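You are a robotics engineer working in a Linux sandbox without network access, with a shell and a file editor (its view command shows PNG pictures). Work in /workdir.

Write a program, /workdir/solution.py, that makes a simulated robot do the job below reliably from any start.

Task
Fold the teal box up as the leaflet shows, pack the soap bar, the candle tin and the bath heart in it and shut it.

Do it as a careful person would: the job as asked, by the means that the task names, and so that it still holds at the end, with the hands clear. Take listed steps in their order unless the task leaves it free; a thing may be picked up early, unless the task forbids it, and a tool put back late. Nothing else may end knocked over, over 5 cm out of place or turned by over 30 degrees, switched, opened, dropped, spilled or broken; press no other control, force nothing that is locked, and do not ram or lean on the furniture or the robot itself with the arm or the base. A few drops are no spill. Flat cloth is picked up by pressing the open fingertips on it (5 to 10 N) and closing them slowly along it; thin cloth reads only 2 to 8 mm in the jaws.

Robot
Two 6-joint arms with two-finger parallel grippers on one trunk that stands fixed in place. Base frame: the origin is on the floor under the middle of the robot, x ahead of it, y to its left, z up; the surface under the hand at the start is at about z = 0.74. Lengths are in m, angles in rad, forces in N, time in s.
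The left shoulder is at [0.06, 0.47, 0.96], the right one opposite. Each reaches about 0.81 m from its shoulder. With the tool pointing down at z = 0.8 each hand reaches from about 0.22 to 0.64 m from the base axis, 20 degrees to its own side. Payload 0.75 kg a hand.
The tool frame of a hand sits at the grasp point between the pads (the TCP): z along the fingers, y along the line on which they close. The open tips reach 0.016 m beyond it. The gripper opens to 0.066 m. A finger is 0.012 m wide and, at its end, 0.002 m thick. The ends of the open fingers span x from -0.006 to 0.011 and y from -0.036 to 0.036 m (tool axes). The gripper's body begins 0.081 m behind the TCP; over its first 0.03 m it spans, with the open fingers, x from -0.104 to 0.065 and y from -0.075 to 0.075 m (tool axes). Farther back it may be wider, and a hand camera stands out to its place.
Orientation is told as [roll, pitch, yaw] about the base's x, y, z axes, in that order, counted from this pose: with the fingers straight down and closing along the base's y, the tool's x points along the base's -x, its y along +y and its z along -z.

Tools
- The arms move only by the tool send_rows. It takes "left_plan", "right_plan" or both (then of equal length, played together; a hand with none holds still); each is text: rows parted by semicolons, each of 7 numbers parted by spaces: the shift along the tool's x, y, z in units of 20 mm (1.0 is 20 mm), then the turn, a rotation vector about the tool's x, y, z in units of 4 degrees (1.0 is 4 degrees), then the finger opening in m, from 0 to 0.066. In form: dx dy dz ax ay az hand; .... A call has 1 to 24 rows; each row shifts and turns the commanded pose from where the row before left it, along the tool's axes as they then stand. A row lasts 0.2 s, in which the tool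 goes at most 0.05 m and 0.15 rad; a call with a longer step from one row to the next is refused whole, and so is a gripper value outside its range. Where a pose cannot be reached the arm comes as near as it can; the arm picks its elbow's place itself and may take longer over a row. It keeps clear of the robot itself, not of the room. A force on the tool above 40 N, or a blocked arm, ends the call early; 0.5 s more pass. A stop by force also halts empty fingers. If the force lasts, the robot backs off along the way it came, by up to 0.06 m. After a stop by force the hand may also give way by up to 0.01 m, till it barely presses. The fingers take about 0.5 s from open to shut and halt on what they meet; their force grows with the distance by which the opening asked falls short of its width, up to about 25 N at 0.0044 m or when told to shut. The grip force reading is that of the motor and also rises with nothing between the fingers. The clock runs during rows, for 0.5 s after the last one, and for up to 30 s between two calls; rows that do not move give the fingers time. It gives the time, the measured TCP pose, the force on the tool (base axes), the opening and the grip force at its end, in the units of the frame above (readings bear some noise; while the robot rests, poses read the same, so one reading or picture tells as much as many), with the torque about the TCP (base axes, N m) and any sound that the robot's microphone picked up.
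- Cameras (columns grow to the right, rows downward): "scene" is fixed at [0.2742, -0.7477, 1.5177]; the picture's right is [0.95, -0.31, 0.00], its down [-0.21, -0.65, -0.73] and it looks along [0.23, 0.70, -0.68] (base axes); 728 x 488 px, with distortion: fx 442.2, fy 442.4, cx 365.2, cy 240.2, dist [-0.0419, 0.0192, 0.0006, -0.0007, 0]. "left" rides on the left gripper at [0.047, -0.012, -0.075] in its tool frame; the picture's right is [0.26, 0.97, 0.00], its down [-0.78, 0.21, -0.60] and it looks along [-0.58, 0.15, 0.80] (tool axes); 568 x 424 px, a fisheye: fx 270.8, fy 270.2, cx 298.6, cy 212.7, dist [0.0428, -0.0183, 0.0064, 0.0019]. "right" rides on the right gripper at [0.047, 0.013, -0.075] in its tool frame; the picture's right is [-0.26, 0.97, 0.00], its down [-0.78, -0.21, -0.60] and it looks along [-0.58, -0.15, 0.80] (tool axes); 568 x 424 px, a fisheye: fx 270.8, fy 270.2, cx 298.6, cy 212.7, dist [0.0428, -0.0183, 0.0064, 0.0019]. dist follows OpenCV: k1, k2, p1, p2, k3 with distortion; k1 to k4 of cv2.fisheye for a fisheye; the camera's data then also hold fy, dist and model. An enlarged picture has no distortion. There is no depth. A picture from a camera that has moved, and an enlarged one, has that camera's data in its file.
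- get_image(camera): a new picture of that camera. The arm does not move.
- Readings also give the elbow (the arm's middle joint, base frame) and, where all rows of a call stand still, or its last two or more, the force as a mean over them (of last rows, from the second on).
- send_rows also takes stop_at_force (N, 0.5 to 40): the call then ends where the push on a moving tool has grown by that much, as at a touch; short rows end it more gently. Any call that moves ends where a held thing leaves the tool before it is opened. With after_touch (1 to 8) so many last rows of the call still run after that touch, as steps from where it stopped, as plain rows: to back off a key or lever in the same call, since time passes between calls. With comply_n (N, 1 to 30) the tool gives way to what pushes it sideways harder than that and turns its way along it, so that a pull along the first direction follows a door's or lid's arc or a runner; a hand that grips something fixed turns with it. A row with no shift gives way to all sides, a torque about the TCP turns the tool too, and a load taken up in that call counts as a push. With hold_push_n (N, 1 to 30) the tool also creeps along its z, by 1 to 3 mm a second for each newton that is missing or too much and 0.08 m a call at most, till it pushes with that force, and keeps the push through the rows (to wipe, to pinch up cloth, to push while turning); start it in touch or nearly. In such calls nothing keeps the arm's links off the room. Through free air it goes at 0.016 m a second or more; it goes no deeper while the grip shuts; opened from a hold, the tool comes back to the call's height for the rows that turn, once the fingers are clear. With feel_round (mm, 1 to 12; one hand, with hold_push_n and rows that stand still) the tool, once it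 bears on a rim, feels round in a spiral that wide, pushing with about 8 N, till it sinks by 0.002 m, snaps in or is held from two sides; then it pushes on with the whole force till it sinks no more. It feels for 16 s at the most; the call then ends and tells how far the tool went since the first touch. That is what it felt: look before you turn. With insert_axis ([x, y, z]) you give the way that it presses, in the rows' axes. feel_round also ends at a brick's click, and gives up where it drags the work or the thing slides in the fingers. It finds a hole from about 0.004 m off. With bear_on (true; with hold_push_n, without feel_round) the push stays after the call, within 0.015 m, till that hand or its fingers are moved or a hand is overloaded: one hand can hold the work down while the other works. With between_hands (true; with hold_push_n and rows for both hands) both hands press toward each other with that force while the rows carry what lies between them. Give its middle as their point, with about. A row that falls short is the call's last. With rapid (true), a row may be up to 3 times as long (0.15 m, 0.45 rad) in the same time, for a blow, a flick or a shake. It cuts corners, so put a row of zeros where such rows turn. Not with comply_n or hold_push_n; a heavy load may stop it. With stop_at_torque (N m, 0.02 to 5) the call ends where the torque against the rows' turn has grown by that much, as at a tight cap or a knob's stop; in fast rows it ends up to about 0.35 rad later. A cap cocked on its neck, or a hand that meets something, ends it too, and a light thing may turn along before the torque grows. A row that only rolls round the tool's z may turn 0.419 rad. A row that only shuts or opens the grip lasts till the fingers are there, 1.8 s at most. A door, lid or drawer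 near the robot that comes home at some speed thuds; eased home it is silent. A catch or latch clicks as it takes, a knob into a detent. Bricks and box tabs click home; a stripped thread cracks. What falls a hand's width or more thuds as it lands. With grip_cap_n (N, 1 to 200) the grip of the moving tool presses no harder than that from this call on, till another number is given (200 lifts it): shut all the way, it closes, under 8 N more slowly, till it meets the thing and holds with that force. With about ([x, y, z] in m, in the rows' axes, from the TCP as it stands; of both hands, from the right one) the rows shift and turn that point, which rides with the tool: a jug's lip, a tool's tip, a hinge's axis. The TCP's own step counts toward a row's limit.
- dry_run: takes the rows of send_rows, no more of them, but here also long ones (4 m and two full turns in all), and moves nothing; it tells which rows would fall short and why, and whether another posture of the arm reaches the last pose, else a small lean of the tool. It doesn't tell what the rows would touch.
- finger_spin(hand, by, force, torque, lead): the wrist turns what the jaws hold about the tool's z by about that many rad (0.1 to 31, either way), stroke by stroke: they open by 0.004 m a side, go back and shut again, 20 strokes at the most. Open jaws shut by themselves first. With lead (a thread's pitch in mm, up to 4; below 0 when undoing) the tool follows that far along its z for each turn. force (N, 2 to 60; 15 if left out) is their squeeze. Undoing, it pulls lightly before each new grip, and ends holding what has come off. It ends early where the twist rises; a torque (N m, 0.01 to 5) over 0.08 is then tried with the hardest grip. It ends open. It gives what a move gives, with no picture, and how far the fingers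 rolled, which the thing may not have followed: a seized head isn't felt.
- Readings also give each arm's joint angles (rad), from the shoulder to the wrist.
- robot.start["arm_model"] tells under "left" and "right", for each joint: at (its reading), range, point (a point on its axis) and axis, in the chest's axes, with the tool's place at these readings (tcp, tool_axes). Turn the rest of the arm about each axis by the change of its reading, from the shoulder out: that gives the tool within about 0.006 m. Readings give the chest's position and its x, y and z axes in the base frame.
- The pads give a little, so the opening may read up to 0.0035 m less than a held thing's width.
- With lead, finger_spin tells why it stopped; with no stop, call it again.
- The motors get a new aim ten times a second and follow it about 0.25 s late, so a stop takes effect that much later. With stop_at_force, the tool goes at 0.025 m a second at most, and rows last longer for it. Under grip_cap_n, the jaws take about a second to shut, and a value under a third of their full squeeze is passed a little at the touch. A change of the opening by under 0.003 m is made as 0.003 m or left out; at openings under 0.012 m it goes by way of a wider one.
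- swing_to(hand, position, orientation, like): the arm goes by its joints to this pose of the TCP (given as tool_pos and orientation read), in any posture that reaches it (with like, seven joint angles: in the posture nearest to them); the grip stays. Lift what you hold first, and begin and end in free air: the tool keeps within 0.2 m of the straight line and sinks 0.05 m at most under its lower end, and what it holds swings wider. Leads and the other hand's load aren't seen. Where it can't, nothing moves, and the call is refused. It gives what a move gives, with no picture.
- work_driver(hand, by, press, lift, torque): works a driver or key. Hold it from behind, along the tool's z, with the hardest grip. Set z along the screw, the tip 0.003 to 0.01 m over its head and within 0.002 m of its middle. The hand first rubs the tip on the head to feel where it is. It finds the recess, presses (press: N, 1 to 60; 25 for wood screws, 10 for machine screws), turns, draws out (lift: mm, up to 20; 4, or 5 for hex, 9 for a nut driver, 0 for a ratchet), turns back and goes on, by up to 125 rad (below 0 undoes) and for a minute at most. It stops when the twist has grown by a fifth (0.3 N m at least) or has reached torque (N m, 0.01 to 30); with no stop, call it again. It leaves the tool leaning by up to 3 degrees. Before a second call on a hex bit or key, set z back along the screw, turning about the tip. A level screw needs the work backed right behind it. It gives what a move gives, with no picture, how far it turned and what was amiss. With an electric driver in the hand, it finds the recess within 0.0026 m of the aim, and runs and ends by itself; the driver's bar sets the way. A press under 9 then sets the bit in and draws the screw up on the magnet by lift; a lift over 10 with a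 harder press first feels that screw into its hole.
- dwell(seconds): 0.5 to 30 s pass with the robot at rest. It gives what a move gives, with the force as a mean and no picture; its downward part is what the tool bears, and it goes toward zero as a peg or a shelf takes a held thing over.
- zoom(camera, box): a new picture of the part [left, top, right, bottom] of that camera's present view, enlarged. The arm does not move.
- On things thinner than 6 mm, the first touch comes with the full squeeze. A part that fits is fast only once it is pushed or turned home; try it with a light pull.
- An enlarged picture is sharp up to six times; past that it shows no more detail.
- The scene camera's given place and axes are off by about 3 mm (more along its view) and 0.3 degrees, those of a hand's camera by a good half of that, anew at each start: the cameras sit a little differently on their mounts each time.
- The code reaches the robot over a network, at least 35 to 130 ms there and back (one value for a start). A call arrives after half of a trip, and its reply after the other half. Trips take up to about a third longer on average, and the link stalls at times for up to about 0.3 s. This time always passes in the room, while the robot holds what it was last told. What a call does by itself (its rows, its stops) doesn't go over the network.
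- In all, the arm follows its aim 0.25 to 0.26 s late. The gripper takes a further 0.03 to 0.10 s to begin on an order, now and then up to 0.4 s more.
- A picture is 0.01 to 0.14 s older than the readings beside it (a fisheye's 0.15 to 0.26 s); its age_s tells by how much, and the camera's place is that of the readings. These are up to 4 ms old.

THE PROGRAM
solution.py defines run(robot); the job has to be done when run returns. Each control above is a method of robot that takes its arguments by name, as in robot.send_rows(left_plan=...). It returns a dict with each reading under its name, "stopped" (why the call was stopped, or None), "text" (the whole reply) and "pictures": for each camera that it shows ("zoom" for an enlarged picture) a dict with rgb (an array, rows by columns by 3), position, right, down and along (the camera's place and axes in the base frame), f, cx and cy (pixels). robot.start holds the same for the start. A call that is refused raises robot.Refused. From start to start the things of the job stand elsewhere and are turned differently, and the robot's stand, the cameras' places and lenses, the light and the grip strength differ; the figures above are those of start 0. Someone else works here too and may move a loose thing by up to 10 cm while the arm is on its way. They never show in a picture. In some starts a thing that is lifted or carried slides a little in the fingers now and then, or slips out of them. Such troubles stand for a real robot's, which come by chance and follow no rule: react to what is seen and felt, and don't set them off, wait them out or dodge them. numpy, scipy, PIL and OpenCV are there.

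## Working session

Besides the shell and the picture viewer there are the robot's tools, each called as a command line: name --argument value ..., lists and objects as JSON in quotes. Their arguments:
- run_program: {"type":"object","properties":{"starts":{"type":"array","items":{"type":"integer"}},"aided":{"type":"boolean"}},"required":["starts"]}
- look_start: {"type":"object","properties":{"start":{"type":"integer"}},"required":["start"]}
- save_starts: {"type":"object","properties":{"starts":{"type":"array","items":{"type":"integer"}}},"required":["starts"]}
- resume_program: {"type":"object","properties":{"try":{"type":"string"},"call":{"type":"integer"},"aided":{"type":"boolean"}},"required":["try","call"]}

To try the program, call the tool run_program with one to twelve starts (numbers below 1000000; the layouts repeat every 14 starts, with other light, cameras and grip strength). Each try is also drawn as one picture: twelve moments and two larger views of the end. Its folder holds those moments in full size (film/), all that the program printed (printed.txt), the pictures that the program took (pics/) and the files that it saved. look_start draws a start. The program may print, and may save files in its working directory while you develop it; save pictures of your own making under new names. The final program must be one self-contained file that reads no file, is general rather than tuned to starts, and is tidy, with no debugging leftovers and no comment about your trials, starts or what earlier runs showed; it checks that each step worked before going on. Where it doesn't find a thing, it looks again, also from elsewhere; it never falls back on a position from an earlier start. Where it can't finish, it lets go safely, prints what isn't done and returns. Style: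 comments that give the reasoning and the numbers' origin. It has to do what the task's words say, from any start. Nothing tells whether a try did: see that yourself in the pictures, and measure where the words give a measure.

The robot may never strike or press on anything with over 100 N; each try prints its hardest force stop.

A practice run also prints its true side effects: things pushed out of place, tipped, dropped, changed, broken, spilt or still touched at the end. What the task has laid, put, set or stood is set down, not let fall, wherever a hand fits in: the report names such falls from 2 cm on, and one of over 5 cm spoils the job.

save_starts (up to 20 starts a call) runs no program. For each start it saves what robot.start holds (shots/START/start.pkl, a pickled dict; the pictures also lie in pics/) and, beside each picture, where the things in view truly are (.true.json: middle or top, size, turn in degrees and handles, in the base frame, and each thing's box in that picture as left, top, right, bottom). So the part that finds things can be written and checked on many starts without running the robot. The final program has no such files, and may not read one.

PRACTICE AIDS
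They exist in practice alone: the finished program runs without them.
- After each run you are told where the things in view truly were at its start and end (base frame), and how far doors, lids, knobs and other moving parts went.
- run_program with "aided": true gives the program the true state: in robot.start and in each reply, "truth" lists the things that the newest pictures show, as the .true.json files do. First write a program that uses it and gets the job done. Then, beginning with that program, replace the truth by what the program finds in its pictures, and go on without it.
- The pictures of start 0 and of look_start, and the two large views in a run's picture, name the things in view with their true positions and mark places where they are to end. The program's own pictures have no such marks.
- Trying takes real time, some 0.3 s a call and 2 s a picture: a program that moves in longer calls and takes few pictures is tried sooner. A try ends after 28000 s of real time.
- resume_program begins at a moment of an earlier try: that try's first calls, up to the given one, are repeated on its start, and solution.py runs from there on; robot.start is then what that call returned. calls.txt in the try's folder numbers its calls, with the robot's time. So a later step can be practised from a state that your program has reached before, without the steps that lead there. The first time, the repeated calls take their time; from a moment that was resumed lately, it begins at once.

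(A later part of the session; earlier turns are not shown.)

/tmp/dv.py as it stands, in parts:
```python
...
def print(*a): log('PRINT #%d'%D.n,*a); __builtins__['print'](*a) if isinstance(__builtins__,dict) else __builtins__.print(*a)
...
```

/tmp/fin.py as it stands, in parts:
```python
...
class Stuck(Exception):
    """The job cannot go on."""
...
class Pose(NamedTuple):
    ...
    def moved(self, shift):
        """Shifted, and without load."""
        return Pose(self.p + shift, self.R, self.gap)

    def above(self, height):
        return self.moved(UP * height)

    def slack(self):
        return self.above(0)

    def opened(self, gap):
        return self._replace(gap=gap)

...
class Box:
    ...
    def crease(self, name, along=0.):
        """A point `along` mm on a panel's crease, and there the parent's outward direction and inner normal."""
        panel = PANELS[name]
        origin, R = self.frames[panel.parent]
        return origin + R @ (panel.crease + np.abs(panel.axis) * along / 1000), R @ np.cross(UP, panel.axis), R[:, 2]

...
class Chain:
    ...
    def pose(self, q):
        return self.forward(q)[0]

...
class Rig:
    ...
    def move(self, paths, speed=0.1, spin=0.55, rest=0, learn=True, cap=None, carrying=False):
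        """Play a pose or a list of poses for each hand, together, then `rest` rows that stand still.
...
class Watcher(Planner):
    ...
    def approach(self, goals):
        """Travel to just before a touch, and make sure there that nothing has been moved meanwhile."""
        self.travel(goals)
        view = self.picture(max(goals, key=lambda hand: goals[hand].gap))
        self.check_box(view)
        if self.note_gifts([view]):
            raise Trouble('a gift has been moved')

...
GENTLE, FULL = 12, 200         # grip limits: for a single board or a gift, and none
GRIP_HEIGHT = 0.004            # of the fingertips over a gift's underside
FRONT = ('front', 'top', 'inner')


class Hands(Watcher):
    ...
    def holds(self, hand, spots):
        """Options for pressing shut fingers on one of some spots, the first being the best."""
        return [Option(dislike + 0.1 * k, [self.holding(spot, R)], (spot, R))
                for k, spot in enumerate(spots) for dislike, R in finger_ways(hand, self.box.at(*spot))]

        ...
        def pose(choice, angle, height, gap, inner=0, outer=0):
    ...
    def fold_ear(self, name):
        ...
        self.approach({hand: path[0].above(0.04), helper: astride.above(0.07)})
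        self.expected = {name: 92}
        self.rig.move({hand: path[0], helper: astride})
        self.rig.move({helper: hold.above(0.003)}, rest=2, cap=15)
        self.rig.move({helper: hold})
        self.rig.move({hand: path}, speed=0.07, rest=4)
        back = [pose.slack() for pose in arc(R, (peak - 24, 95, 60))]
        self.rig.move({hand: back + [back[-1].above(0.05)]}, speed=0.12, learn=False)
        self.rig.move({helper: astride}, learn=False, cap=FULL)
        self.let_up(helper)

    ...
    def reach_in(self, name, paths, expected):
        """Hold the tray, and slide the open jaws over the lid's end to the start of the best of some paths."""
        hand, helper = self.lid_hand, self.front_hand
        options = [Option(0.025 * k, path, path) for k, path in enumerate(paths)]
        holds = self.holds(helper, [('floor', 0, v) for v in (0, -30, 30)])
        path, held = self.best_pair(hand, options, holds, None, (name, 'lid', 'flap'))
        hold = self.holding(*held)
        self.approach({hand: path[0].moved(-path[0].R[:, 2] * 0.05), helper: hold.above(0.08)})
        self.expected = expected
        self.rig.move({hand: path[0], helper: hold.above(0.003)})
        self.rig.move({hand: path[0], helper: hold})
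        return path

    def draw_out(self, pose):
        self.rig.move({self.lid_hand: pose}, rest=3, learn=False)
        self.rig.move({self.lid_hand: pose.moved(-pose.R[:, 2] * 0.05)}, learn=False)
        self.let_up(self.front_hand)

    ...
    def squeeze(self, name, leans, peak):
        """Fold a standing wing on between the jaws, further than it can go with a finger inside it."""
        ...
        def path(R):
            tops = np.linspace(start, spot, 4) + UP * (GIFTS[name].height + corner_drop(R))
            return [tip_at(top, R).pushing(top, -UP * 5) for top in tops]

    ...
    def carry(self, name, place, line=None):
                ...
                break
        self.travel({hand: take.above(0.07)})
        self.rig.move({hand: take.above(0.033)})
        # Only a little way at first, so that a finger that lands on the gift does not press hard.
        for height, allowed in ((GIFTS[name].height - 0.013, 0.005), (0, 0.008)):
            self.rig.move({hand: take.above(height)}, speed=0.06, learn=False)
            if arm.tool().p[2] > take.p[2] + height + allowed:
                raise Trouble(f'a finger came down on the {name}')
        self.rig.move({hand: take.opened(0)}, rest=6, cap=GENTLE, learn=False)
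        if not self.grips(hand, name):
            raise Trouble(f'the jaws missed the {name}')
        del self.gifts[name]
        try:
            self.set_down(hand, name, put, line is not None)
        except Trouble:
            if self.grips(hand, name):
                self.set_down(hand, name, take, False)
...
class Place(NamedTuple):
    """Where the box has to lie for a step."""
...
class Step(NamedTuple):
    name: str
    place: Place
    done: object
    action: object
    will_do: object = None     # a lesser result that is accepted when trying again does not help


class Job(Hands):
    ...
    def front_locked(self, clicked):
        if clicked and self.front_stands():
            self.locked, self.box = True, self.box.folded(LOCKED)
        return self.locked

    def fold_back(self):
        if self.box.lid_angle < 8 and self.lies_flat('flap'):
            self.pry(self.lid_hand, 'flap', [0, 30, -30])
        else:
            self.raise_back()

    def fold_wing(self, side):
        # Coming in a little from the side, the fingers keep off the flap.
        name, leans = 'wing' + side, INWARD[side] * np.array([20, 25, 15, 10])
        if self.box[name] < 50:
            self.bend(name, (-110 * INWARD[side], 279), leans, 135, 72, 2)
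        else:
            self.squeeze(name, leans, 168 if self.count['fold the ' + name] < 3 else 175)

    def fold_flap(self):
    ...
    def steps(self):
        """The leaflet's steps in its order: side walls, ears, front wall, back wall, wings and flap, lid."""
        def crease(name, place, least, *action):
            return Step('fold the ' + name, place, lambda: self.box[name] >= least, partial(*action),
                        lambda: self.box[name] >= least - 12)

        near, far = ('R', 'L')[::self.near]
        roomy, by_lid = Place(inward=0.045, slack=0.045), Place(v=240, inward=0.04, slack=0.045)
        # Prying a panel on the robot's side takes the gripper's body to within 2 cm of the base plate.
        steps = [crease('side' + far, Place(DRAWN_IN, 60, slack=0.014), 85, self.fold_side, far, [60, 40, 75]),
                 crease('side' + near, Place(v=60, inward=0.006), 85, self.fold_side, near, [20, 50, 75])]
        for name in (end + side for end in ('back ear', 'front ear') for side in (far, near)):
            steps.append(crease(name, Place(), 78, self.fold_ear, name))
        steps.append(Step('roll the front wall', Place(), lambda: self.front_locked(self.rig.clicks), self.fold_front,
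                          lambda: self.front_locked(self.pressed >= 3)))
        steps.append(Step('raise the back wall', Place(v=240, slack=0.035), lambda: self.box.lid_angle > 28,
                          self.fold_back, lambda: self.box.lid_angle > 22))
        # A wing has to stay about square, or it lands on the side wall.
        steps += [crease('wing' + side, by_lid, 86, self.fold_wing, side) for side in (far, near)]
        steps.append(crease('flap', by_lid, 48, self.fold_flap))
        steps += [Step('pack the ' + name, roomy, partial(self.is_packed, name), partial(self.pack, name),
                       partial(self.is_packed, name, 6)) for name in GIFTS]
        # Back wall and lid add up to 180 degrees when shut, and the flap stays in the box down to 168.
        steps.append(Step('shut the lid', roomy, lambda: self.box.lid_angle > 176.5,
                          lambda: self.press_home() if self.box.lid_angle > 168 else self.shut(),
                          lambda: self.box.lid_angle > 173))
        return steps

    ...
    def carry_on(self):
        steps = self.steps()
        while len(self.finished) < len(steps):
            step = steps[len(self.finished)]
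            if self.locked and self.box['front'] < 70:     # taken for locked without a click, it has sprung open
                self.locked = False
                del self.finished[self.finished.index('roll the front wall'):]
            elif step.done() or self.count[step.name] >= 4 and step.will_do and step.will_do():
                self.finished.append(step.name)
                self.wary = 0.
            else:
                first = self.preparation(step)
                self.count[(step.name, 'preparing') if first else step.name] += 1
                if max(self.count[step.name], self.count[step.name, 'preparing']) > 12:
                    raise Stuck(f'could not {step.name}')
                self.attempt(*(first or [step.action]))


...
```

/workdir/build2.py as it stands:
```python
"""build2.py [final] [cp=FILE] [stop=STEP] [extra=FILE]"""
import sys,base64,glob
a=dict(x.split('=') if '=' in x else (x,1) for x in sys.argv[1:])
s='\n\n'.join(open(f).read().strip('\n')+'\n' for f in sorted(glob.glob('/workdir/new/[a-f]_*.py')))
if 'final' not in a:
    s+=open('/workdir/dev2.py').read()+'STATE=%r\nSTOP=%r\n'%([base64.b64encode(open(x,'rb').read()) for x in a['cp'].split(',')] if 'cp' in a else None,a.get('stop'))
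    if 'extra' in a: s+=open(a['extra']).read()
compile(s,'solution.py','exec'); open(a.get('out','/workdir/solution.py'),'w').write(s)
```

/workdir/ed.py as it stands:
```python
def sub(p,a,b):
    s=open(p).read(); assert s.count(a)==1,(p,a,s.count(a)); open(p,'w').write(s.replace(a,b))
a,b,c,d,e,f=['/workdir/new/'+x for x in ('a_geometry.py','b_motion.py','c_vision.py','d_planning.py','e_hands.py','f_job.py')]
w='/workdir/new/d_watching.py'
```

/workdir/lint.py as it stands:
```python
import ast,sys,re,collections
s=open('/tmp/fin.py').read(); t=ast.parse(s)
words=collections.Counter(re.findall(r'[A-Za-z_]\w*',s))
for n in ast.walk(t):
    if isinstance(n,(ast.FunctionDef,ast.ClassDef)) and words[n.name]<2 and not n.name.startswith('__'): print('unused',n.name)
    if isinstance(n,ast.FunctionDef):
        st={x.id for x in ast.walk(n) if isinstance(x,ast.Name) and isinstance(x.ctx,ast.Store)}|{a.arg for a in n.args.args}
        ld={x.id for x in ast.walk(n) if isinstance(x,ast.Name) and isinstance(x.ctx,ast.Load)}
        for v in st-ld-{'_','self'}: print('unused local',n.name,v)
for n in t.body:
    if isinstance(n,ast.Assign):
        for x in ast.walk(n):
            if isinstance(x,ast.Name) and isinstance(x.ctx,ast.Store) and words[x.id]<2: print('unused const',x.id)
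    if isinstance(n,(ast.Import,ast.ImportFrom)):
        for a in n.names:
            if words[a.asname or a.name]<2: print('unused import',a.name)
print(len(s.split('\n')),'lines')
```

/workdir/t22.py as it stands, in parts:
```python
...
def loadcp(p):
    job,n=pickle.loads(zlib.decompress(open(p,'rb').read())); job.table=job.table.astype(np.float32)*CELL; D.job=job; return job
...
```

```bash
cd /workdir && sed -n '1,/^class Gift/p' new/c_vision.py
```

```text
# ---------------------------------------------------------------- pictures

# The outline of a shut finger in the tool's axes, as the hand's camera shows it.
FINGER_CORNERS = np.array([[-3, 0, 16], [10, 3, 16], [20, 28, -28], [-24, 0, -64], [-24, 45, -64], [22, 0, -78],
                           [22, 45, -78]]) / 1000


def disc(radius):
    return cv2.getStructuringElement(cv2.MORPH_ELLIPSE, (2 * radius + 1,) * 2)


def thick(mask, radius):
    """A mask without its thin parts."""
    return cv2.morphologyEx(mask.astype(np.uint8), cv2.MORPH_OPEN, disc(radius))


def sample(image, pixels):
    """An image's values at an array of pixels; 0 outside."""
    flat = pixels.reshape(-1, 2).astype(np.float32)
    rows = np.vstack([flat, np.zeros((-len(flat) % 1000, 2), np.float32)]).reshape(-1, 1000, 2)
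    values = cv2.remap(image.astype(np.float32, copy=False), rows, None, cv2.INTER_LINEAR)
    return values.ravel()[:len(flat)].reshape(pixels.shape[:-1])


def camera_on(tool, lens, mount):
    """A hand camera's place, from its nominal place on the tool and the error of its mount."""
    return Pose(tool.p + tool.R @ (lens.p + mount[:3]), tool.R @ turn(mount[3:]) @ lens.R)


def corrected(camera, error):
    return Pose(camera.p + error[:3], turn(error[3:]) @ camera.R)


class View:
    """A picture with its camera, sorted by colour."""

    def __init__(self, name, picture, arm=None):
        self.name, self.fisheye, self.dist = name, picture['model'] == 'fisheye', np.array(picture['dist'])
        self.focal, self.centre = np.array([picture['f'], picture['fy']]), np.array([picture['cx'], picture['cy']])
        self.told = self.camera = Pose(np.array(picture['position']),
                                       np.array([picture['right'], picture['down'], picture['along']]).T)
        if arm:
            tool = arm.reading
            self.q, self.lens = arm.q, Pose(tool.R.T @ (self.told.p - tool.p), tool.R.T @ self.told.R)
        rgb = cv2.GaussianBlur(picture['rgb'].astype(np.float32), (0, 0), 0.7)
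        # The table is the large, bright and nearly grey part of every picture, so it gives the white balance.
        light = rgb.mean(-1)
        grey = np.ptp(rgb, axis=-1) < 0.25 * light
        self.rgb = rgb / np.median(rgb[grey & (light > 0.75 * np.percentile(light[grey], 90))], axis=0)
        self.light = self.rgb.mean(-1)
        self.cyan = self.rgb[..., 1:].mean(-1) - self.rgb[..., 0]
        # This ratio is 0 on the table, about 0.5 on teal in light and in shade, and below 0 on the brown cut edges.
        tint = self.cyan / (self.light + 0.06)
        self.teal = np.clip(tint / 0.37, 0, 1)
        self.table = (np.abs(tint) < 0.12) & (self.light > 0.55)
        # Fingers, arms, the gifts and the lid's print tell nothing about the box.
        solid = self.teal > 0.6
        foreign = thick(~solid & (~self.table | binary_fill_holes(solid)), 3)
        if arm:     # the glossy fingers can mirror the teal and the table
            foreign |= self.fingers(arm.width)
        self.known = 1 - cv2.dilate(foreign, disc(3)).astype(np.float32)
        self.open = np.ones_like(self.known)

    def fingers(self, gap):
        mask = np.zeros(self.light.shape, np.uint8)
        edges = np.vstack([np.linspace(a, b, 6) for a, b in itertools.combinations(FINGER_CORNERS, 2)])
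        for side in (1, -1):
            pixels = self.project((edges + [0, gap / 2, 0]) * [1, side, 1], self.lens)
            cv2.fillConvexPoly(mask, cv2.convexHull(np.round(pixels).astype(np.int32)), 1)
        return mask

    def posed(self, rig):
        """Put the camera where the calibration says."""
        if self.name == 'scene':
            self.camera = corrected(self.told, rig.scene_error)
        else:
            arm = rig.arms[self.name]
            self.camera = camera_on(arm.chain.pose(self.q + arm.offset), self.lens, arm.mount)
        return self

    def project(self, points, camera=None):
        camera, d = camera or self.camera, self.dist
        x, y, z = np.moveaxis((points - camera.p) @ camera.R, -1, 0)
        if self.fisheye:
            r = np.hypot(x, y) + 1e-12
            angle = np.arctan2(r, z)
            s = np.minimum(angle, 1.6) ** 2
            k = angle * (1 + s * (d[0] + s * (d[1] + s * (d[2] + s * d[3])))) / r
            x, y = x * k, y * k
        else:
            x, y = x / np.maximum(z, 1e-3), y / np.maximum(z, 1e-3)
            s = np.minimum(x * x + y * y, 2.)
            k = 1 + s * (d[0] + s * (d[1] + s * d[4]))
            x, y = x * k + 2 * d[2] * x * y + d[3] * (s + 2 * x * x), y * k + d[2] * (s + 2 * y * y) + 2 * d[3] * x * y
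        return np.stack([x, y], -1) * self.focal + self.centre

    def votes(self, blur):
        """+1 on teal, -1 on the table, 0 on all else."""
        return cv2.GaussianBlur((2 * self.teal - 1) * self.known, (0, 0), blur)

    def ignore(self, tiles):
        ahead = ((tiles - self.camera.p) @ self.camera.R[:, 2] > 0).all(1)
        for tile in np.round(self.project(tiles[ahead])).astype(np.int32):
            cv2.fillConvexPoly(self.open, tile, 0)
        self.known *= self.open

    def hide(self, foot, gift):
        """Leave a gift out of what counts for or against the box: the tin's pale label would pass for table."""
        rim = [np.r_[np.multiply(cos_sin(angle), gift.radius + 0.006), z]
               for angle in range(0, 360, 20) for z in (0, gift.height)]
        cv2.fillConvexPoly(self.known, cv2.convexHull(np.round(self.project(foot + rim)).astype(np.int32)), 0)


# ---------------------------------------------------------------- following the box

RIM_FROM, RIM_TO, RIM_OUT, RIM_PANEL, RIM_CUT = rim_pieces(0.02)    # short enough to stay straight in a fisheye


def draw_box(view, box, corner, size, scale):
    """A part of the view as it should look: 255 on the box's teal faces, 0 round it."""
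    origins, axes = map(np.array, zip(*box.frames.values()))
    eye = np.einsum('kij,ki->kj', axes, view.camera.p - origins)
    a, b = (origins[RIM_PANEL] + np.einsum('nij,nj->ni', axes[RIM_PANEL], end) for end in (RIM_FROM, RIM_TO))
    near = (axes[:, :, 2] * HALF * np.sign(eye[:, 2:]))[RIM_PANEL]
    edges = (view.project(np.stack([a + near, b + near, b - near, a - near], 1)) - corner + 0.5) * scale - 0.5
    edges = np.round(edges * 16).astype(np.int32)
    facing = ((eye[RIM_PANEL] - RIM_FROM) * RIM_OUT).sum(1) > 0
    cut = facing & RIM_CUT
    # A cut edge is hidden where the line from it to the camera goes through a panel.
    middle = np.einsum('kij,nki->nkj', axes, (a + b)[cut, None] / 2 - origins)
    part = middle[..., 2] / (middle[..., 2] - eye[:, 2])
    hit = middle + part[..., None] * (eye - middle)
    inside = ((hit > PANEL_LOW) & (hit < PANEL_HIGH))[..., :2].all(-1)
    hidden = ((part > 0) & (part < 1) & (np.abs(middle[..., 2]) > 0.001) & inside).any(1)
    image = np.zeros((int(size[1] * scale), int(size[0] * scale)), np.uint8)
    for number in range(len(PANELS)):
        cv2.fillPoly(image, [edges[RIM_PANEL == number, 0]], 255, shift=4)
    brown = np.zeros_like(image)
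    for canvas, quads in ((image, edges[facing & ~RIM_CUT]), (brown, edges[cut][~hidden])):
        for quad in quads:
            cv2.fillConvexPoly(canvas, quad, 255, shift=4)
    # A cut edge is only a pixel or two wide, so that teal behind it blurs into it.
    return np.where(brown > 0, image // 2, image)


def silhouette(view, box):
    return draw_box(view, box, 0, view.teal.shape[::-1], 1) > 0


def wrongness(views, box, tolerance=0.005):
    """The share of the box's visible area in which model and pictures disagree over more than the tolerance."""
    wrong = area = 0
    for view in views:
        drawn, seen = silhouette(view, box), view.teal > 0.5
        radius = round(tolerance / 2 * np.clip(view.focal[0] / box.distance(view.camera.p), 800, 3200))
        wrong += (thick(drawn != seen, radius) * view.known).sum()
        area += ((drawn | seen) * view.known).sum()
    return wrong / (area + 6000)


class Comparison:
    """Compares drawings of the box with the views round its believed place, `coarse` pixels to a cell."""

    def __init__(self, views, box, coarse):
        self.coarse, self.parts = coarse, []
        for view in views:
            pixels = view.project(box.corners())
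            corner = np.maximum(pixels.min(0) - 16 * coarse, 0).astype(int)
            size = (np.minimum(pixels.max(0) + 16 * coarse, view.teal.shape[::-1]) - corner).astype(int) // 4 * 4
            if size.min() >= 16:
                window = np.s_[corner[1]:corner[1] + size[1], corner[0]:corner[0] + size[0]]
                self.parts.append((view, corner, size, *(self.cells(x[window], size) for x in (view.teal, view.known))))

    def cells(self, image, size):
        return cv2.resize(image, tuple(size // self.coarse), interpolation=cv2.INTER_AREA).astype(np.float32)

    def errors(self, box):
        errors = [np.zeros(1)]
        for view, corner, size, teal, known in self.parts:
            drawn = self.cells(draw_box(view, box, corner, size, 2 / self.coarse), size) / 255
            errors.append(cv2.GaussianBlur((drawn - teal) * known, (0, 0), 1.2).ravel())
        return np.concatenate(errors) * self.coarse

    def cost(self, box):
        return np.square(self.errors(box)).sum()


def fit_box(views, box, doubts):
    """Gauss-Newton, coarse to fine, for the pose and for the creases in `doubts` (how far off each may be)."""
    names = list(doubts)
    x = first = np.r_[box.pose, [box[name] for name in names]]
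    # What the pictures do not show stays as believed; one doubt's worth of change weighs as much as 3 wrong pixels.
    prior = 3 / np.r_[0.01, 0.01, 0.06, list(doubts.values())] ** 2

    def model(x):
        return Box(x[:3], {**box.angles, **dict(zip(names, x[3:]))})

    for coarse in (4, 2, 1):
        comparison = Comparison(views, model(x), coarse)
        # Each of these steps moves the box's outline by about a cell.
        step = coarse * np.r_[0.0008, 0.0008, 0.004, [0.4 if name in ('back', 'lid') else 1.5 for name in names]]

        def cost(x):
            return comparison.cost(model(x)) + prior @ (x - first) ** 2

        for _ in range(8):
            J = np.array([comparison.errors(model(x + d)) - comparison.errors(model(x - d)) for d in np.diag(step)]) / 2
            change = step * np.linalg.solve(J @ J.T + np.diag(prior * step ** 2),
                                            J @ comparison.errors(model(x)) + prior * step * (x - first))
            costs = [cost(x - k * change) for k in (0, 0.5, 1, 2)]
            x = x - (0, 0.5, 1, 2)[np.argmin(costs)] * change
            if costs[0] - min(costs) < 1:
                break
    return model(x)


def scan_creases(views, box, names):
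    """Try each of these creases through its whole range, since a fold may have taken or not."""
    comparison = Comparison(views, box, 2)
    for name in names:
        low, step = (-60 if 'ear' in name else 0), (3 if name in ('back', 'lid') else 5)
        box = min((box.folded({name: angle}) for angle in np.r_[box[name], low:125:step]),
                  key=lambda trial: comparison.cost(trial) + 0.2 * abs(trial[name] - box[name]))
    return box


def search_box(views, box, reach, twist):
    """The pose within `reach` (m) and `twist` (degrees) that puts most of the box on teal."""
    votes = [view.votes(3) for view in views]
    shape = box.placed([0, 0, 0])
    points = np.array([shape.at(name, *1000 * (low + (high - low) * [a, b, 0])[:2])
                       for name, low, high in zip(PANELS, PANEL_LOW, PANEL_HIGH)
                       for a, b in itertools.product((0.15, 0.5, 0.85), repeat=2)])
    pose = box.pose
    for reach, step, twist, twist_step in ((reach, 0.02, twist, 8), (0.02, 0.004, 8, 2)):
        shifts = np.array(list(itertools.product(np.arange(-reach, reach + 1e-6, step), repeat=2))) + pose[:2]
        found = []
        for yaw in pose[2] + np.radians(np.arange(-twist, twist + 1, twist_step)):
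            placed = points @ turn(UP * yaw).T + np.c_[shifts, np.zeros(len(shifts))][:, None]
            score = sum(sample(image, view.project(placed)).sum(1) for view, image in zip(views, votes))
            found.append((score.max(), *shifts[score.argmax()], yaw))
        pose = max(found)[1:]
    return box.placed(pose)


# ---------------------------------------------------------------- calibration

def blank_outline():
    """Points along the flat blank's upper edge, with their outward directions."""
    start, end, out, _, _ = rim_pieces(0.005)
    points = (start + end) / 2
    outlines = [(panel.outline[:, :2] * 1000).astype(np.float32) for panel in PANELS.values()]
    free = [all(cv2.pointPolygonTest(outline, tuple(probe[:2]), False) < 0 for outline in outlines)
            for probe in (points + out * 0.006) * 1000]
    return points[free] + UP * HALF, out[free]


def find_edges(view, pixels, normals, reach):
    """Along each normal the point where teal gives way to the table, and whether there is a clear one."""
    steps = np.arange(-reach - 3, reach + 3.1, 0.5)
    probes = pixels[:, None] + normals[:, None] * steps[:, None]
    profile = sample(view.cyan, probes)
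    fall = profile[:, :-8] - profile[:, 8:]
    start = np.clip(fall.argmax(1), 2, fall.shape[1] - 3) - 2
    window = np.take_along_axis(profile, start[:, None] + np.arange(13), 1)
    high, low = window[:, :1], window[:, -1:]
    share = np.clip((window - low) / np.maximum(high - low, 0.01), 0, 1).sum(1)
    edges = pixels + normals * (steps[start] + 0.5 * share - 0.25)[:, None]
    beyond = sample(view.light, edges[:, None] + normals[:, None] * np.arange(2, 10)[:, None]).max(1)
    in_picture = (sample(view.open, probes) > 0.99).all(1)
    return edges, in_picture & ((high - low > 0.1) & (low < 0.4 * high))[:, 0] & (beyond > 0.55)


class Sighting(NamedTuple):
    view: View
    camera: Pose           # relative to the blank
    weight: np.ndarray     # makes the error of that pose one of unit variance
    support: int           # outline points that fit


def sight_blank(view, box):
    """Where the camera is relative to the flat blank, from its outline; None if that does not fit."""
    origin, R = box.frames['floor']
    points, out = blank_outline()
    points, out = points @ R.T + origin, out @ R.T
    error = np.zeros(6)
    for reach in (16, 10, 6, 4, 3):
        camera = corrected(view.camera, error)
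        pixels = view.project(points, camera)
        along = view.project(points + np.cross(UP, out) * 0.001, camera) - pixels
        normals = along[:, ::-1] * [-1, 1] / (np.linalg.norm(along, axis=1)[:, None] + 1e-12)
        edges, clear = find_edges(view, pixels, normals, reach)
        if clear.sum() < 30:
            return None

        def residuals(error):
            off = view.project(points[clear], corrected(view.camera, error)) - edges[clear]
            return np.r_[(off * normals[clear]).sum(1), error[:3] / 0.02, error[3:] / 0.1]

        fit = least_squares(residuals, error, loss='cauchy', f_scale=max(0.5, reach / 6))
        error = fit.x
    support = int((np.abs(fit.fun[:-6]) < 0.7).sum())
    if support < max(60, 0.8 * clear.sum()):
        return None
    # Edges are good to 0.6 pixels; besides, a hand bends by about 0.5 mm and 0.13 degrees from pose to pose.
    to_blank = np.kron(np.eye(2), R.T)
    variance = to_blank @ np.linalg.inv(fit.jac.T @ fit.jac) @ to_blank.T * 0.6 ** 2
    variance += np.diag([0.0005] * 3 + [0.0022] * 3) ** 2 * (view.name != 'scene')
    camera = corrected(view.camera, error)
    return Sighting(view, Pose(R.T @ (camera.p - origin), R.T @ camera.R),
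                    np.linalg.cholesky(np.linalg.inv(variance)).T, support)


def adjust(rig, sightings):
    """Fit the joints' offsets and the cameras' errors to all sightings. Gives the blank and the sightings' misfits."""
    # The errors to expect: joint offsets and camera mount of each arm, then the scene camera's place.
    arm_spread = np.r_[np.radians([1.2, 0.5, 0.5, 3, 1.2, 2.5]), 0.0015, 0.0015, 0.0025, [0.003] * 3]
    spread = np.r_[arm_spread, arm_spread, [0.004] * 3, [0.005] * 3]

    def residuals(x):
        origin, R, parts = np.r_[x[30:32], TABLE + HALF], turn(UP * x[32]), [x[:30] / spread]
        for view, seen, weight, _ in sightings:
            if view.name == 'scene':
                camera = corrected(view.told, x[24:30])
            else:
                offset, mount = x[:24].reshape(2, 2, 6)[HANDS.index(view.name)]
                camera = camera_on(rig.arms[view.name].chain.pose(view.q + offset), view.lens, mount)
            parts.append(weight @ np.r_[R.T @ (camera.p - origin) - seen.p, turn_of(R.T @ camera.R @ seen.R.T)])
        return np.concatenate(parts)

    left, right = rig.arms['left'], rig.arms['right']
    camera, seen = sightings[0].view.posed(rig).camera, sightings[0].camera
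    R = camera.R @ seen.R.T
    start = np.r_[left.offset, left.mount, right.offset, right.mount, rig.scene_error,
                  (camera.p - R @ seen.p)[:2], np.arctan2(R[1, 0], R[0, 0])]
    fit = least_squares(residuals, start, loss='soft_l1', f_scale=2., x_scale=np.r_[spread, 0.003, 0.003, 0.01],
                        max_nfev=25)
    left.offset, left.mount, right.offset, right.mount, rig.scene_error = fit.x[:30].reshape(5, 6)
    return Box(fit.x[30:]), np.sqrt(np.square(fit.fun[30:]).reshape(-1, 6).mean(1))


# ---------------------------------------------------------------- the other things on the table

CELL = 0.002
GRID = np.stack(np.broadcast_arrays(np.arange(0.1, 0.82, CELL)[:, None], np.arange(-0.68, 0.68, CELL), TABLE), -1)


class Gift(NamedTuple):
```

```bash
cd /workdir && for s in 202 209; do grep -B4 -A1 'PRINT.*force' runs/085_start$s/moves.txt | cut -c1-210; echo; done; for s in 206 209; do grep -B3 -A2 'PRINT.*missed' runs/085_start$s/log.txt | cut -c1-160; done; tail -n3 runs/085_start203/log.txt runs/085_start213/log.txt | cut -c1-140
cat > t28.py <<'EOF'
from t22 import *
import re
for d in sorted(glob.glob('runs/%s_start*'%sys.argv[1])):
    out=[]
    for p in sorted(glob.glob(d+'/cp*.pkl')):
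        j=loadcp(p)
        if sum('wing' in x for x in j.finished)==2: out.append('%.0f/%.0f'%(j.box['wingL'],j.box['wingR']))
    builtins.print(d[-3:],' '.join(out[:8]))
EOF
python3 t28.py 085
```

```text
#162 fold_ear:1638 | r uvz [73 42 34] err [-6  5  2] F [ 1 -6  3] w 0.0 sq 0
#163 fold_ear:1640 | r uvz [ 53 102  79] err [-1  2 -3] F [ 0  0 -2] w 0.0 sq 0
   #164 stop: stopped in row 2 (left hand): the force on the tool passed its limit at 40 N (the readings are from after the stop); the commanded
#164 fold_ear:1641 | l uvz [ 88 -51   2] err [0 0 0] F [0 1 5] w 8.3 sq 0
== PRINT #164 Backing off: stopped in row 2 (left hand): the force on the tool passed its limit at 40 N (the readings are from after the stop); the commanded pose is now the measured one.
#165 back_off:2269 | l uvz [ 89 -49   2] err [-1 -2  0] F [ 0 -2  0] w 18.2 sq 0 | r uvz [ 52 102  79] err [0 0 0] F [1 1 0] w 0.0 sq 0

#133 pry:1544 | r uvz [111  49   1] err [-1  1  0] F [-1  0 26] w 65.8 sq 0
#134 pry:1546 | r uvz [109  49   2] err [-2  1  0] F [-2 -4 28] w 59.8 sq 17
   #135 stop: stopped in row 12 (right hand): the force on the tool passed its limit at 40 N (the readings are from after the stop); the command
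#135 pry:1548 | r uvz [108  49  12] err [0 0 0] F [1 1 3] w 54.4 sq 0
== PRINT #135 Backing off: stopped in row 12 (right hand): the force on the tool passed its limit at 40 N (the readings are from after the stop); the commanded pose is now the measured one.
#136 back_off:2269 | l uvz [  33 -196  241] err [0 0 0] F [ 1 -1  0] w 65.9 sq 0 | r uvz [109  48  14] err [-1  1  2] F [0 1 1] w 64.2 sq 0

#373 fold the flap 
  look #391 913s (372,20,181.5) w0.001 flap 65
#391 pack the soap bar 
PRINT #398 Backing off: the jaws missed the soap bar.
  look #403 936s (371,19,181.6) w0.000
#403 pack the soap bar 
#365 fold the flap 
  look #383 854s (387,21,178.1) w0.001 flap 66
#383 pack the soap bar 
PRINT #390 Backing off: the jaws missed the soap bar.
  look #396 876s (387,21,178.2) w0.000
#396 pack the soap bar 
==> runs/085_start203/log.txt <==
  look #515 1113s (408,86,176.7) w0.002 back 88 lid 90 flap 88 wR 5
PRINT #515 The box is folded, packed and shut.
end #515 1113 s {('fold the sideL', 'preparing'): 3, 'fold the sideL': 3, 'fold the sideR': 3, 'fold the wingR': 4, 'shut the lid': 3}

==> runs/085_start213/log.txt <==
  look #496 1112s (404,-59,4.9) w0.000 back 89 lid 89 flap 88 wL 4
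PRINT #496 The box is folded, packed and shut.
end #496 1112 s {('fold the sideR', 'preparing'): 3, 'fold the sideR': 3, 'fold the wingL': 4, 'shut the lid': 3}
200 90/91 90/91 90/90 91/90 91/90
201 91/93 89/95 91/94 91/93 92/93
202 91/95 90/96 91/95 91/94 91/94 91/94
203 94/76 94/76 93/75 92/76 92/75 92/75 94/70 95/65
204 87/91 86/92 88/91 88/91 88/91
205 94/93 94/93 94/93 96/92 96/92
206 93/97 92/98 93/99 93/97 94/97 93/98
207 91/89 92/89 92/89 91/89 91/89 92/88 91/89 92/88
208 92/74 92/75 92/74 92/74 92/74 92/74 94/75 94/75
209 93/89 93/91 93/91 93/90 93/90 93/90 93/90 93/90
210 91/97 89/98 91/98 92/97 91/97
213 75/95 75/96 75/96 75/97 75/97 70/95 60/94
```

```bash
cd /workdir && for s in 206 209; do grep -B6 -A14 'PRINT.*missed' runs/085_start$s/moves.txt | grep 'carry\|PRINT\|travel' | cut -c1-110; echo; done; grep -h 'missed' runs/08[015]*/printed.txt | sort | uniq -c; grep -B3 'PRINT.*missed' runs/080*/moves.txt | cut -c1-130; ls runs/085_start206/v039* runs/085_start209/v038* runs/085_start206/v040* runs/085_start209/v039*
```

```text
   #393 wrongness 0.000 carry:2054
#394 travel:1263 | l uvz [ -56 -351   74] err [ 1 -2  0] F [0 0 2] w 66.1 sq 0
#395 carry:2059 | l uvz [ -57 -351   39] err [ 1 -3  1] F [1 0 1] w 66.1 sq 0
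#396 carry:2062 | l uvz [ -55 -351   16] err [-1 -2  0] F [0 0 1] w 66.1 sq 0
#397 carry:2062 | l uvz [ -55 -351    5] err [ 0 -2  0] F [-2  0  0] w 66.1 sq 0
#398 carry:2065 | l uvz [ -57 -351    5] err [ 1 -2  0] F [-2  0  0] w 39.1 sq 0
== PRINT #398 Backing off: the jaws missed the soap bar.
#401 travel:1263 | l uvz [   8 -197  244] err [0 5 0] F [ 0  0 -2] w 66.1 sq 0 | r uvz [ 22 403 294] err [ 0 -
#404 travel:1263 | l uvz [ -59 -353   92] err [ 1 -1 -2] F [0 0 1] w 66.1 sq 0
   #405 wrongness 0.000 carry:2054
#406 travel:1263 | l uvz [  -9 -415   93] err [ 0 -1 -1] F [ 2 -1 -1] w 66.1 sq 0
   #407 wrongness 0.000 carry:2054
#408 travel:1263 | l uvz [  -1 -415   73] err [ 1  0 -1] F [2 0 2] w 66.1 sq 0
#409 carry:2059 | l uvz [  -1 -413   37] err [ 1 -2  0] F [1 0 2] w 66.1 sq 0
#410 carry:2062 | l uvz [   0 -413   15] err [ 1 -2  0] F [1 0 1] w 66.1 sq 0
#411 carry:2062 | l uvz [  -1 -412    3] err [ 1 -3 -1] F [1 0 1] w 66.1 sq 0

   #385 wrongness 0.000 carry:2054
#386 travel:1263 | l uvz [ -89 -309   74] err [ 0 -1 -1] F [-1 -1  1] w 65.9 sq 0
#387 carry:2059 | l uvz [ -89 -310   38] err [0 0 1] F [0 0 1] w 65.9 sq 0
#388 carry:2062 | l uvz [ -89 -310   16] err [0 0 1] F [0 0 2] w 65.9 sq 0
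#389 carry:2062 | l uvz [ -91 -309    7] err [ 1 -2  2] F [ 1 -1  2] w 65.9 sq 0
#390 carry:2065 | l uvz [ -89 -310    2] err [-1  0 -2] F [0 0 0] w 9.8 sq 0
== PRINT #390 Backing off: the jaws missed the soap bar.
#394 travel:1263 | l uvz [  32 -195  245] err [1 5 1] F [ 3 -2  1] w 65.8 sq 0 | r uvz [ 14 404 293] err [ 0 -
#397 travel:1263 | l uvz [ -90 -306   94] err [ 0 -4  0] F [-4  1  1] w 65.8 sq 0
== PRINT #398 Backing off: the soap bar is not where it was.
#401 travel:1263 | l uvz [  31 -193  244] err [2 3 1] F [ 3 -2  1] w 65.8 sq 0 | r uvz [ 15 404 294] err [ 0 -

      1 Backing off: the jaws missed the bath heart.
      4 Backing off: the jaws missed the candle tin.
      4 Backing off: the jaws missed the soap bar.
runs/080_start126/moves.txt-#432 carry:2006 | l uvz [-130 -322   13] err [-1 -2  0] F [0 2 2] w 63.6 sq 0
runs/080_start126/moves.txt-#433 carry:2006 | l uvz [-133 -322    5] err [ 0 -2  1] F [-3  1  1] w 63.6 sq 0
runs/080_start126/moves.txt-#434 carry:2009 | l uvz [-131 -322    3] err [-1 -2 -2] F [ 3 -1 -1] w 0.0 sq 12
runs/080_start126/moves.txt:== PRINT #434 Backing off: the jaws missed the bath heart.
--
runs/080_start129/moves.txt-#359 carry:2006 | l uvz [253 297  14] err [-1  1 -2] F [-1  0  1] w 65.8 sq 0
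runs/080_start129/moves.txt-#360 carry:2006 | l uvz [254 296   5] err [0 1 0] F [ 1 -1  1] w 65.8 sq 0
runs/080_start129/moves.txt-#361 carry:2009 | l uvz [252 296   4] err [-1  0  0] F [1 0 0] w 39.8 sq 0
runs/080_start129/moves.txt:== PRINT #361 Backing off: the jaws missed the soap bar.
runs/085_start206/v0390_l.pkl
runs/085_start206/v0391_r.pkl
runs/085_start206/v0393_l.pkl
runs/085_start206/v0402_l.pkl
runs/085_start206/v0403_r.pkl
runs/085_start206/v0405_l.pkl
runs/085_start206/v0407_l.pkl
runs/085_start209/v0380_r.pkl
runs/085_start209/v0382_l.pkl
runs/085_start209/v0383_r.pkl
runs/085_start209/v0385_l.pkl
runs/085_start209/v0395_l.pkl
runs/085_start209/v0396_r.pkl
runs/085_start209/v0398_l.pkl
```

```bash
cd /workdir && cat > /tmp/e1.py <<'EOF'
from ed import *
sub(e, """        self.approach({hand: path[0].moved(-path[0].R[:, 2] * 0.05), helper: hold.above(0.08)})
        self.expected = expected
""", """        self.approach({hand: path[0].moved(-path[0].R[:, 2] * PAST_FLAP), helper: hold.above(0.08)})
        self.expected = expected
""")
sub(e, "self.rig.move({self.lid_hand: pose.moved(-pose.R[:, 2] * 0.05)}, learn=False)", "self.rig.move({self.lid_hand: pose.moved(-pose.R[:, 2] * PAST_FLAP)}, learn=False)")
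sub(e, """FRONT = ('front', 'top', 'inner')
""", """PAST_FLAP = 0.11               # drawn back so far from a wing, the fingertips are 3 cm clear of the flap's end
FRONT = ('front', 'top', 'inner')
""")
sub(e, "self.rig.move({helper: astride}, learn=False, cap=FULL)", "self.rig.move({helper: [hold.slack(), astride]}, learn=False, cap=FULL)")
sub(e, "self.rig.move({hand: take.opened(0)}, rest=6, cap=GENTLE, learn=False)", "self.rig.move({hand: take.opened(0)}, rest=8, cap=GENTLE, learn=False)")
sub(f, """    will_do: object = None     # a lesser result that is accepted when trying again does not help
""", """    will_do: object = bool     # a lesser result that is accepted when trying again does not help
    undone: object = bool      # whether a later look shows that the step has to be done again
""")
sub(f, """            self.squeeze(name, leans, 168 if self.count['fold the ' + name] < 3 else 175)
""", """            self.squeeze(name, leans, 170 if self.count['fold the ' + name] < 3 else 176)

    def wing_short(self, side, least):
        \"\"\"A wing that is short of square lands on the side wall, so ask for more once the lid has met something.\"\"\"
        return self.box['wing' + side] < least + 6 * (self.count['shut the lid'] > 0 and self.box.lid_angle < 90)
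""")
sub(f, """        steps.append(Step('roll the front wall', Place(), lambda: self.front_locked(self.rig.clicks), self.fold_front,
                          lambda: self.front_locked(self.pressed >= 3)))
""", """        steps.append(Step('roll the front wall', Place(), lambda: self.front_locked(self.rig.clicks), self.fold_front,
                          lambda: self.front_locked(self.pressed >= 3), self.front_sprung))
""")
sub(f, """        # A wing has to stay about square, or it lands on the side wall.
        steps += [crease('wing' + side, by_lid, 86, self.fold_wing, side) for side in (far, near)]
""", """        steps += [wing(far), wing(near)]
""")
sub(f, """        near, far = ('R', 'L')[::self.near]
        roomy""", """        def wing(side):
            return Step('fold the wing' + side, by_lid, lambda: not self.wing_short(side, 86),
                        partial(self.fold_wing, side), lambda: not self.wing_short(side, 82),
                        lambda: self.wing_short(side, 80 if self.box.lid_angle < 90 else 45))

        near, far = ('R', 'L')[::self.near]
        roomy""")
sub(f, """    def fold_back(self):""", """    def front_sprung(self):
        \"\"\"A wall that was taken for locked without a click may spring open later.\"\"\"
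        self.locked &= self.box['front'] > 70
        return not self.locked

    def fold_back(self):""")
sub(f, """        # Coming in a little from the side, the fingers keep off the flap.
""", """        if self.box.lid_angle > 90:
            raise Stuck('a wing is caught outside the box')
        # Coming in a little from the side, the fingers keep off the flap.
""")
sub(f, """        while len(self.finished) < len(steps):
            step = steps[len(self.finished)]
            if self.locked and self.box['front'] < 70:     # taken for locked without a click, it has sprung open
                self.locked = False
                del self.finished[self.finished.index('roll the front wall'):]
            elif step.done() or self.count[step.name] >= 4 and step.will_do and step.will_do():
""", """        while True:
            self.finished = [x.name for x in itertools.takewhile(lambda x: not x.undone(), steps[:len(self.finished)])]
            if len(self.finished) == len(steps):
                return
            step = steps[len(self.finished)]
            if step.done() or self.count[step.name] >= 4 and step.will_do():
""")
sub(e, "holds = self.holds(helper, [('floor', 0, v) for v in (0, -30, 30)])", "holds = self.holds(helper, [('floor', 0, v) for v in (0, -30, 30)] + [('floor', -45 * self.near, -50)])")
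EOF
PYTHONPATH=. python3 /tmp/e1.py && python3 build2.py final out=/tmp/fin.py && python3 lint.py; grep -n "finished" dev*.py build2.py exp/*.py | head; python3 build2.py cp=runs/085_start213/cp0330.pkl; cat build2.py; ls
```

```text
unused run
2347 lines
dev2.py:119:    log('#%d'%D.n,self.steps()[len(self.finished)].name if self.lid_hand else '',getattr(action,'__name__','').replace('<lambda>',''),*[x if isinstance(x,str) else x*[1000,1000,57.3] for x in a if isinstance(x,(str,np.ndarray))])
dev2.py:122:    if STOP and STOP in self.finished+[self.steps()[len(self.finished)].name]*bool(self.steps()[len(self.finished)].done()): raise SystemExit
"""build2.py [final] [cp=FILE] [stop=STEP] [extra=FILE]"""
import sys,base64,glob
a=dict(x.split('=') if '=' in x else (x,1) for x in sys.argv[1:])
s='\n\n'.join(open(f).read().strip('\n')+'\n' for f in sorted(glob.glob('/workdir/new/[a-f]_*.py')))
if 'final' not in a:
    s+=open('/workdir/dev2.py').read()+'STATE=%r\nSTOP=%r\n'%([base64.b64encode(open(x,'rb').read()) for x in a['cp'].split(',')] if 'cp' in a else None,a.get('stop'))
    if 'extra' in a: s+=open(a['extra']).read()
compile(s,'solution.py','exec'); open(a.get('out','/workdir/solution.py'),'w').write(s)
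L
M
MM
S
an1.py
an2.py
an3.py
an4.py
build.py
build2.py
cal.pkl
dev2.py
ed.py
ends.py
exp
fake.py
fake2.py
fakeall.sh
final_081.py
fing.py
flatfit.py
hinges.py
lay.py
lay2.py
lib.py
lib2.py
lint.py
log.txt
moves.txt
new
new_062
new_068
new_077
new_080
new_081
new_085
ortho.py
pics
r1.py
r2.py
r3.py
r4.py
runs
sheet.py
shots
solution.py
src
start0
t1.py
t10.py
t11.py
t12.py
t13.py
t14.py
t15.py
t16.py
t17.py
t18.py
t19.py
t2.py
t20.py
t21.py
t22.py
t23.py
t24.py
t25.py
t26.py
t27.py
t28.py
t3.py
t4.py
t5.py
t6.py
t7.py
t8.py
t9.py
t_find.py
t_pry.py
t_pry2.py
t_soap.py
t_soap2.py
t_wr.py
tr.py
tt.py
view2.py
vv.py
x1.py
x2.py
x3.py
x_pry.py
```

```bash
cd /workdir && cat > /tmp/e2.py <<'EOF'
from ed import *
sub(f, """    will_do: object = bool     # a lesser result that is accepted when trying again does not help
    undone: object = bool      # whether""", """    will_do: object = lambda: False     # a lesser result that is accepted when trying again does not help
    undone: object = lambda: False      # whether""")
EOF
PYTHONPATH=. python3 /tmp/e2.py && python3 build2.py cp=runs/085_start213/cp0330.pkl; sed -n 95,160p dev2.py
```

```text
    names=[n for n in N if not n.startswith('wing')]
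    if len(names)<3: return None,N
    mid=lambda n:(PANELS[n].outline.min(0)+PANELS[n].outline.max(0))*500
    A=np.array([B.local(B.at(n,*mid(n)[:2]))/1000 for n in names]); Bt=np.array([N[n]['centre'][:2] for n in names])
    a,b=A-A.mean(0),Bt-Bt.mean(0); yaw=np.arctan2((a[:,0]*b[:,1]-a[:,1]*b[:,0]).sum(),(a*b).sum())
    return B.placed(np.r_[Bt.mean(0)-turn(UP*yaw)[:2,:2]@A.mean(0),yaw]),N
def gifts_line(job,T):
    return ' '.join('%s(%.0f,%.0f)%s'%(n.split()[0],*f.point[:2]*1000,'e%.0f'%(1000*np.linalg.norm(f.point[:2]-T[n]['centre'][:2])) if n in T else '') for n,f in job.gifts.items())
@wrap_method(Job,'look')
def _(old,self):
    ex=dict(self.expected); before=self.box; n0=D.n; D.wrong=0; old(self)
    T={k:t for k,t in D.truth.items() if t['n']>n0}; B,N=truth_of_box(self.box,T); b=self.box
    s='  look #%d %.0fs (%.0f,%.0f,%.1f) w%.3f'%(D.n,D.t,*b.pose[:2]*1000,np.degrees(b.pose[2]),D.wrong)
    if B: s+=' e(%.0f,%.0f,%.1f)'%(*(b.pose-B.pose)[:2]*1000,np.degrees(wrap(b.pose[2]-B.pose[2])))
    for n in PANELS:
        if n in ex or abs(b[n]-before[n])>6 or (B and abs(b[n]-B[n])>7 and not (self.locked and n in LOCKED)): s+=' %s %.0f'%(short(n),b[n])+('/%.0f'%B[n] if B and n in N else '')
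    key={n:f.point for n,f in self.gifts.items()}
    if key.keys()!=D.sense.keys() or any(np.linalg.norm(key[n]-D.sense[n])>0.012 for n in key) or any(n in T and np.linalg.norm(key[n][:2]-T[n]['centre'][:2])>0.012 for n in key): s+=' '+gifts_line(self,T); D.sense=key
    log(s)
@wrap_method(Job,'attempt')
def _(old,self,action,*a):
    if D.saving and self.lid_hand:
        rb=self.rig.robot; self.rig.robot=None; t=self.table; self.table=(t/CELL).clip(0,255).astype(np.uint8)
        open('cp%04d.pkl'%D.n,'wb').write(zlib.compress(pickle.dumps((self,D.n)))); self.rig.robot=rb; self.table=t
    log('#%d'%D.n,self.steps()[len(self.finished)].name if self.lid_hand else '',getattr(action,'__name__','').replace('<lambda>',''),*[x if isinstance(x,str) else x*[1000,1000,57.3] for x in a if isinstance(x,(str,np.ndarray))])
    c=time.process_time(); old(self,action,*a)
    log('   cpu %.1f'%(time.process_time()-c),f='moves.txt')
    if STOP and STOP in self.finished+[self.steps()[len(self.finished)].name]*bool(self.steps()[len(self.finished)].done()): raise SystemExit
@wrap_method(Job,'calibrate')
def _(old,self,views):
    old(self,views)
    if D.oracle: return
    for h,a in self.arms.items(): log('  ',h,'off',np.degrees(a.offset),'mount',a.mount[:3]*1000,np.degrees(a.mount[3:]),f='moves.txt')
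    log('   leaflet',self.leaflet and '%.0f,%.0f,%.0f'%(*self.leaflet.foot[:2]*1000,compass(self.leaflet.axes[:,0])-90))
_adjust=adjust
def adjust(rig,s):
    b,m=_adjust(rig,s); log('   adjust',len(s),[x.support for x in s],m,f='moves.txt'); return b,m
@wrap_method(Job,'__init__')
def _(old,self,rig): old(self,rig); D.job=self
_run=run
def run(robot):
    D.now={}
    try:
        if STATE:
            job,D.n=min((pickle.loads(zlib.decompress(base64.b64decode(x))) for x in STATE),key=lambda x: sum(np.abs(a.reading.p-robot.start[h+'_tool_pos']).sum() for h,a in x[0].arms.items())); job.rig.robot=robot; job.table=job.table.astype(np.float32)*CELL; D.job=job
            if 'patch' in globals(): patch(job)
            try: job.carry_on(); print('done')
            except Stuck as e: print('stuck',e)
        else: _run(robot)
    except SystemExit: log('stopped on purpose')
    except Exception: log(traceback.format_exc())
    log('end #%d %.0f s'%(D.n,D.t),dict((k,v) for k,v in D.job.count.items() if v>2))
```

resume_program --try "085_start213" --call 330

```text
start 213: the program ran to its end; ended at 1032 s after 124 calls; force stops 0; side effects: none; picture: runs/086_start213/film.png
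truly, at the start (base frame, m): teal box middle [0.386, -0.167, 0.741], turned 14.0 degrees; soap bar middle [0.598, 0.287, 0.752], turned -10.0 degrees; teal box inside top [0.385, -0.166, 0.743], turned 14.0 degrees; candle tin middle [0.446, -0.468, 0.753], turned 71.0 degrees; bath heart middle [0.282, 0.26, 0.751], turned 35.0 degrees; teal box front wall middle [0.415, -0.281, 0.741], turned to -0.0 degrees (shut 90.0, open 0.0); teal box wall top middle [0.422, -0.309, 0.741], turned to -0.0 degrees (shut 90.0, open 0.0); teal box inner wall middle [0.429, -0.336, 0.741], turned to 0.0 degrees (shut 90.0, open 0.0); teal box right front ear middle [0.523, -0.253, 0.741], turned to -0.0 degrees (shut 90.0, open 0.0); teal box left front ear middle [0.306, -0.309, 0.741], turned to -0.0 degrees (shut 90.0, open 0.0); teal box lid middle [0.329, 0.055, 0.741], turned to 0.0 degrees (shut 90.0, open 0.0); teal box right side middle [0.494, -0.139, 0.741], turned to 0.0 degrees (shut 90.0, open 0.0); teal box right lid wing middle [0.427, 0.083, 0.741], turned to 0.0 degrees (shut 90.0, open 0.0); teal box lid flap middle [0.302, 0.159, 0.741], turned to 0.0 degrees (shut 90.0, open 0.0); teal box left side middle [0.277, -0.195, 0.741], turned to 0.0 degrees (shut 90.0, open 0.0); teal box left lid wing middle [0.229, 0.033, 0.741], turned to 0.0 degrees (shut 90.0, open 0.0)
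truly, at the end (base frame, m): teal box wall top middle [0.381, -0.106, 0.792], turned to 94.1 degrees (shut 90.0, open 0.0); teal box front wall middle [0.381, -0.11, 0.767], turned to 89.5 degrees (shut 90.0, open 0.0); teal box lid flap middle [0.381, -0.098, 0.77], turned to 86.9 degrees (shut 90.0, open 0.0); teal box inner wall middle [0.381, -0.103, 0.767], turned to 85.1 degrees (shut 90.0, open 0.0); teal box lid middle [0.381, -0.011, 0.792], turned to 92.8 degrees (shut 90.0, open 0.0); teal box left lid wing middle [0.301, -0.014, 0.772], turned to 97.0 degrees (shut 90.0, open 0.0); teal box left side middle [0.294, -0.018, 0.767], turned to 90.4 degrees (shut 90.0, open 0.0); teal box right side middle [0.467, -0.017, 0.767], turned to 90.4 degrees (shut 90.0, open 0.0); teal box back wall middle [0.38, 0.075, 0.767], turned to 87.7 degrees (shut 90.0, open 0.0); leaflet middle [0.724, -0.01, 0.873], turned -90.0 degrees
truly, parts that move: teal box front wall turns from 90 (shut) to 0 (open) degrees: -0 at the start, -0.1 to 90.7 on the way, 89.5 at the end; teal box wall top turns from 90 (shut) to 0 (open) degrees: -0 at the start, -0.1 to 97.9 on the way, 94.1 at the end; teal box inner wall turns from 90 (shut) to 0 (open) degrees: 0 at the start, -0.1 to 109.4 on the way, 85.1 at the end; teal box right front ear turns from 90 (shut) to 0 (open) degrees: -0 at the start, -74.5 to 165 on the way, 89.6 at the end; teal box left front ear turns from 90 (shut) to 0 (open) degrees: -0 at the start, -71.8 to 172 on the way, 89.6 at the end; teal box lid turns from 90 (shut) to 0 (open) degrees: 0 at the start, -0.1 to 92.8 on the way, 92.8 at the end; teal box right side turns from 90 (shut) to 0 (open) degrees: 0 at the start, 0 to 159.7 on the way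, 90.4 at the end; teal box right lid wing turns from 90 (shut) to 0 (open) degrees: 0 at the start, -0.4 to 165.5 on the way, 93.8 at the end
done
```

```bash
cd /workdir && cat runs/086_start213/log.txt | cut -c1-150 | head -8; python3 build2.py cp=runs/085_start208/cp0534.pkl
```

```text
#330 fold the wingL 
  look #346 817s (382,-18,0.4) w0.000 wL 96 candle(444,-473) soap(597,280) bath(546,387)
#346 fold the flap 
  look #364 860s (381,-19,0.5) w0.001 flap 64
#364 pack the soap bar 
  look #385 896s (381,-19,0.4) w0.001 candle(443,-473) bath(545,387) soap(409,7)
#385 pack the candle tin 
  look #404 929s (381,-19,0.4) w0.000 bath(546,387) soap(409,7) candle(338,4)
```

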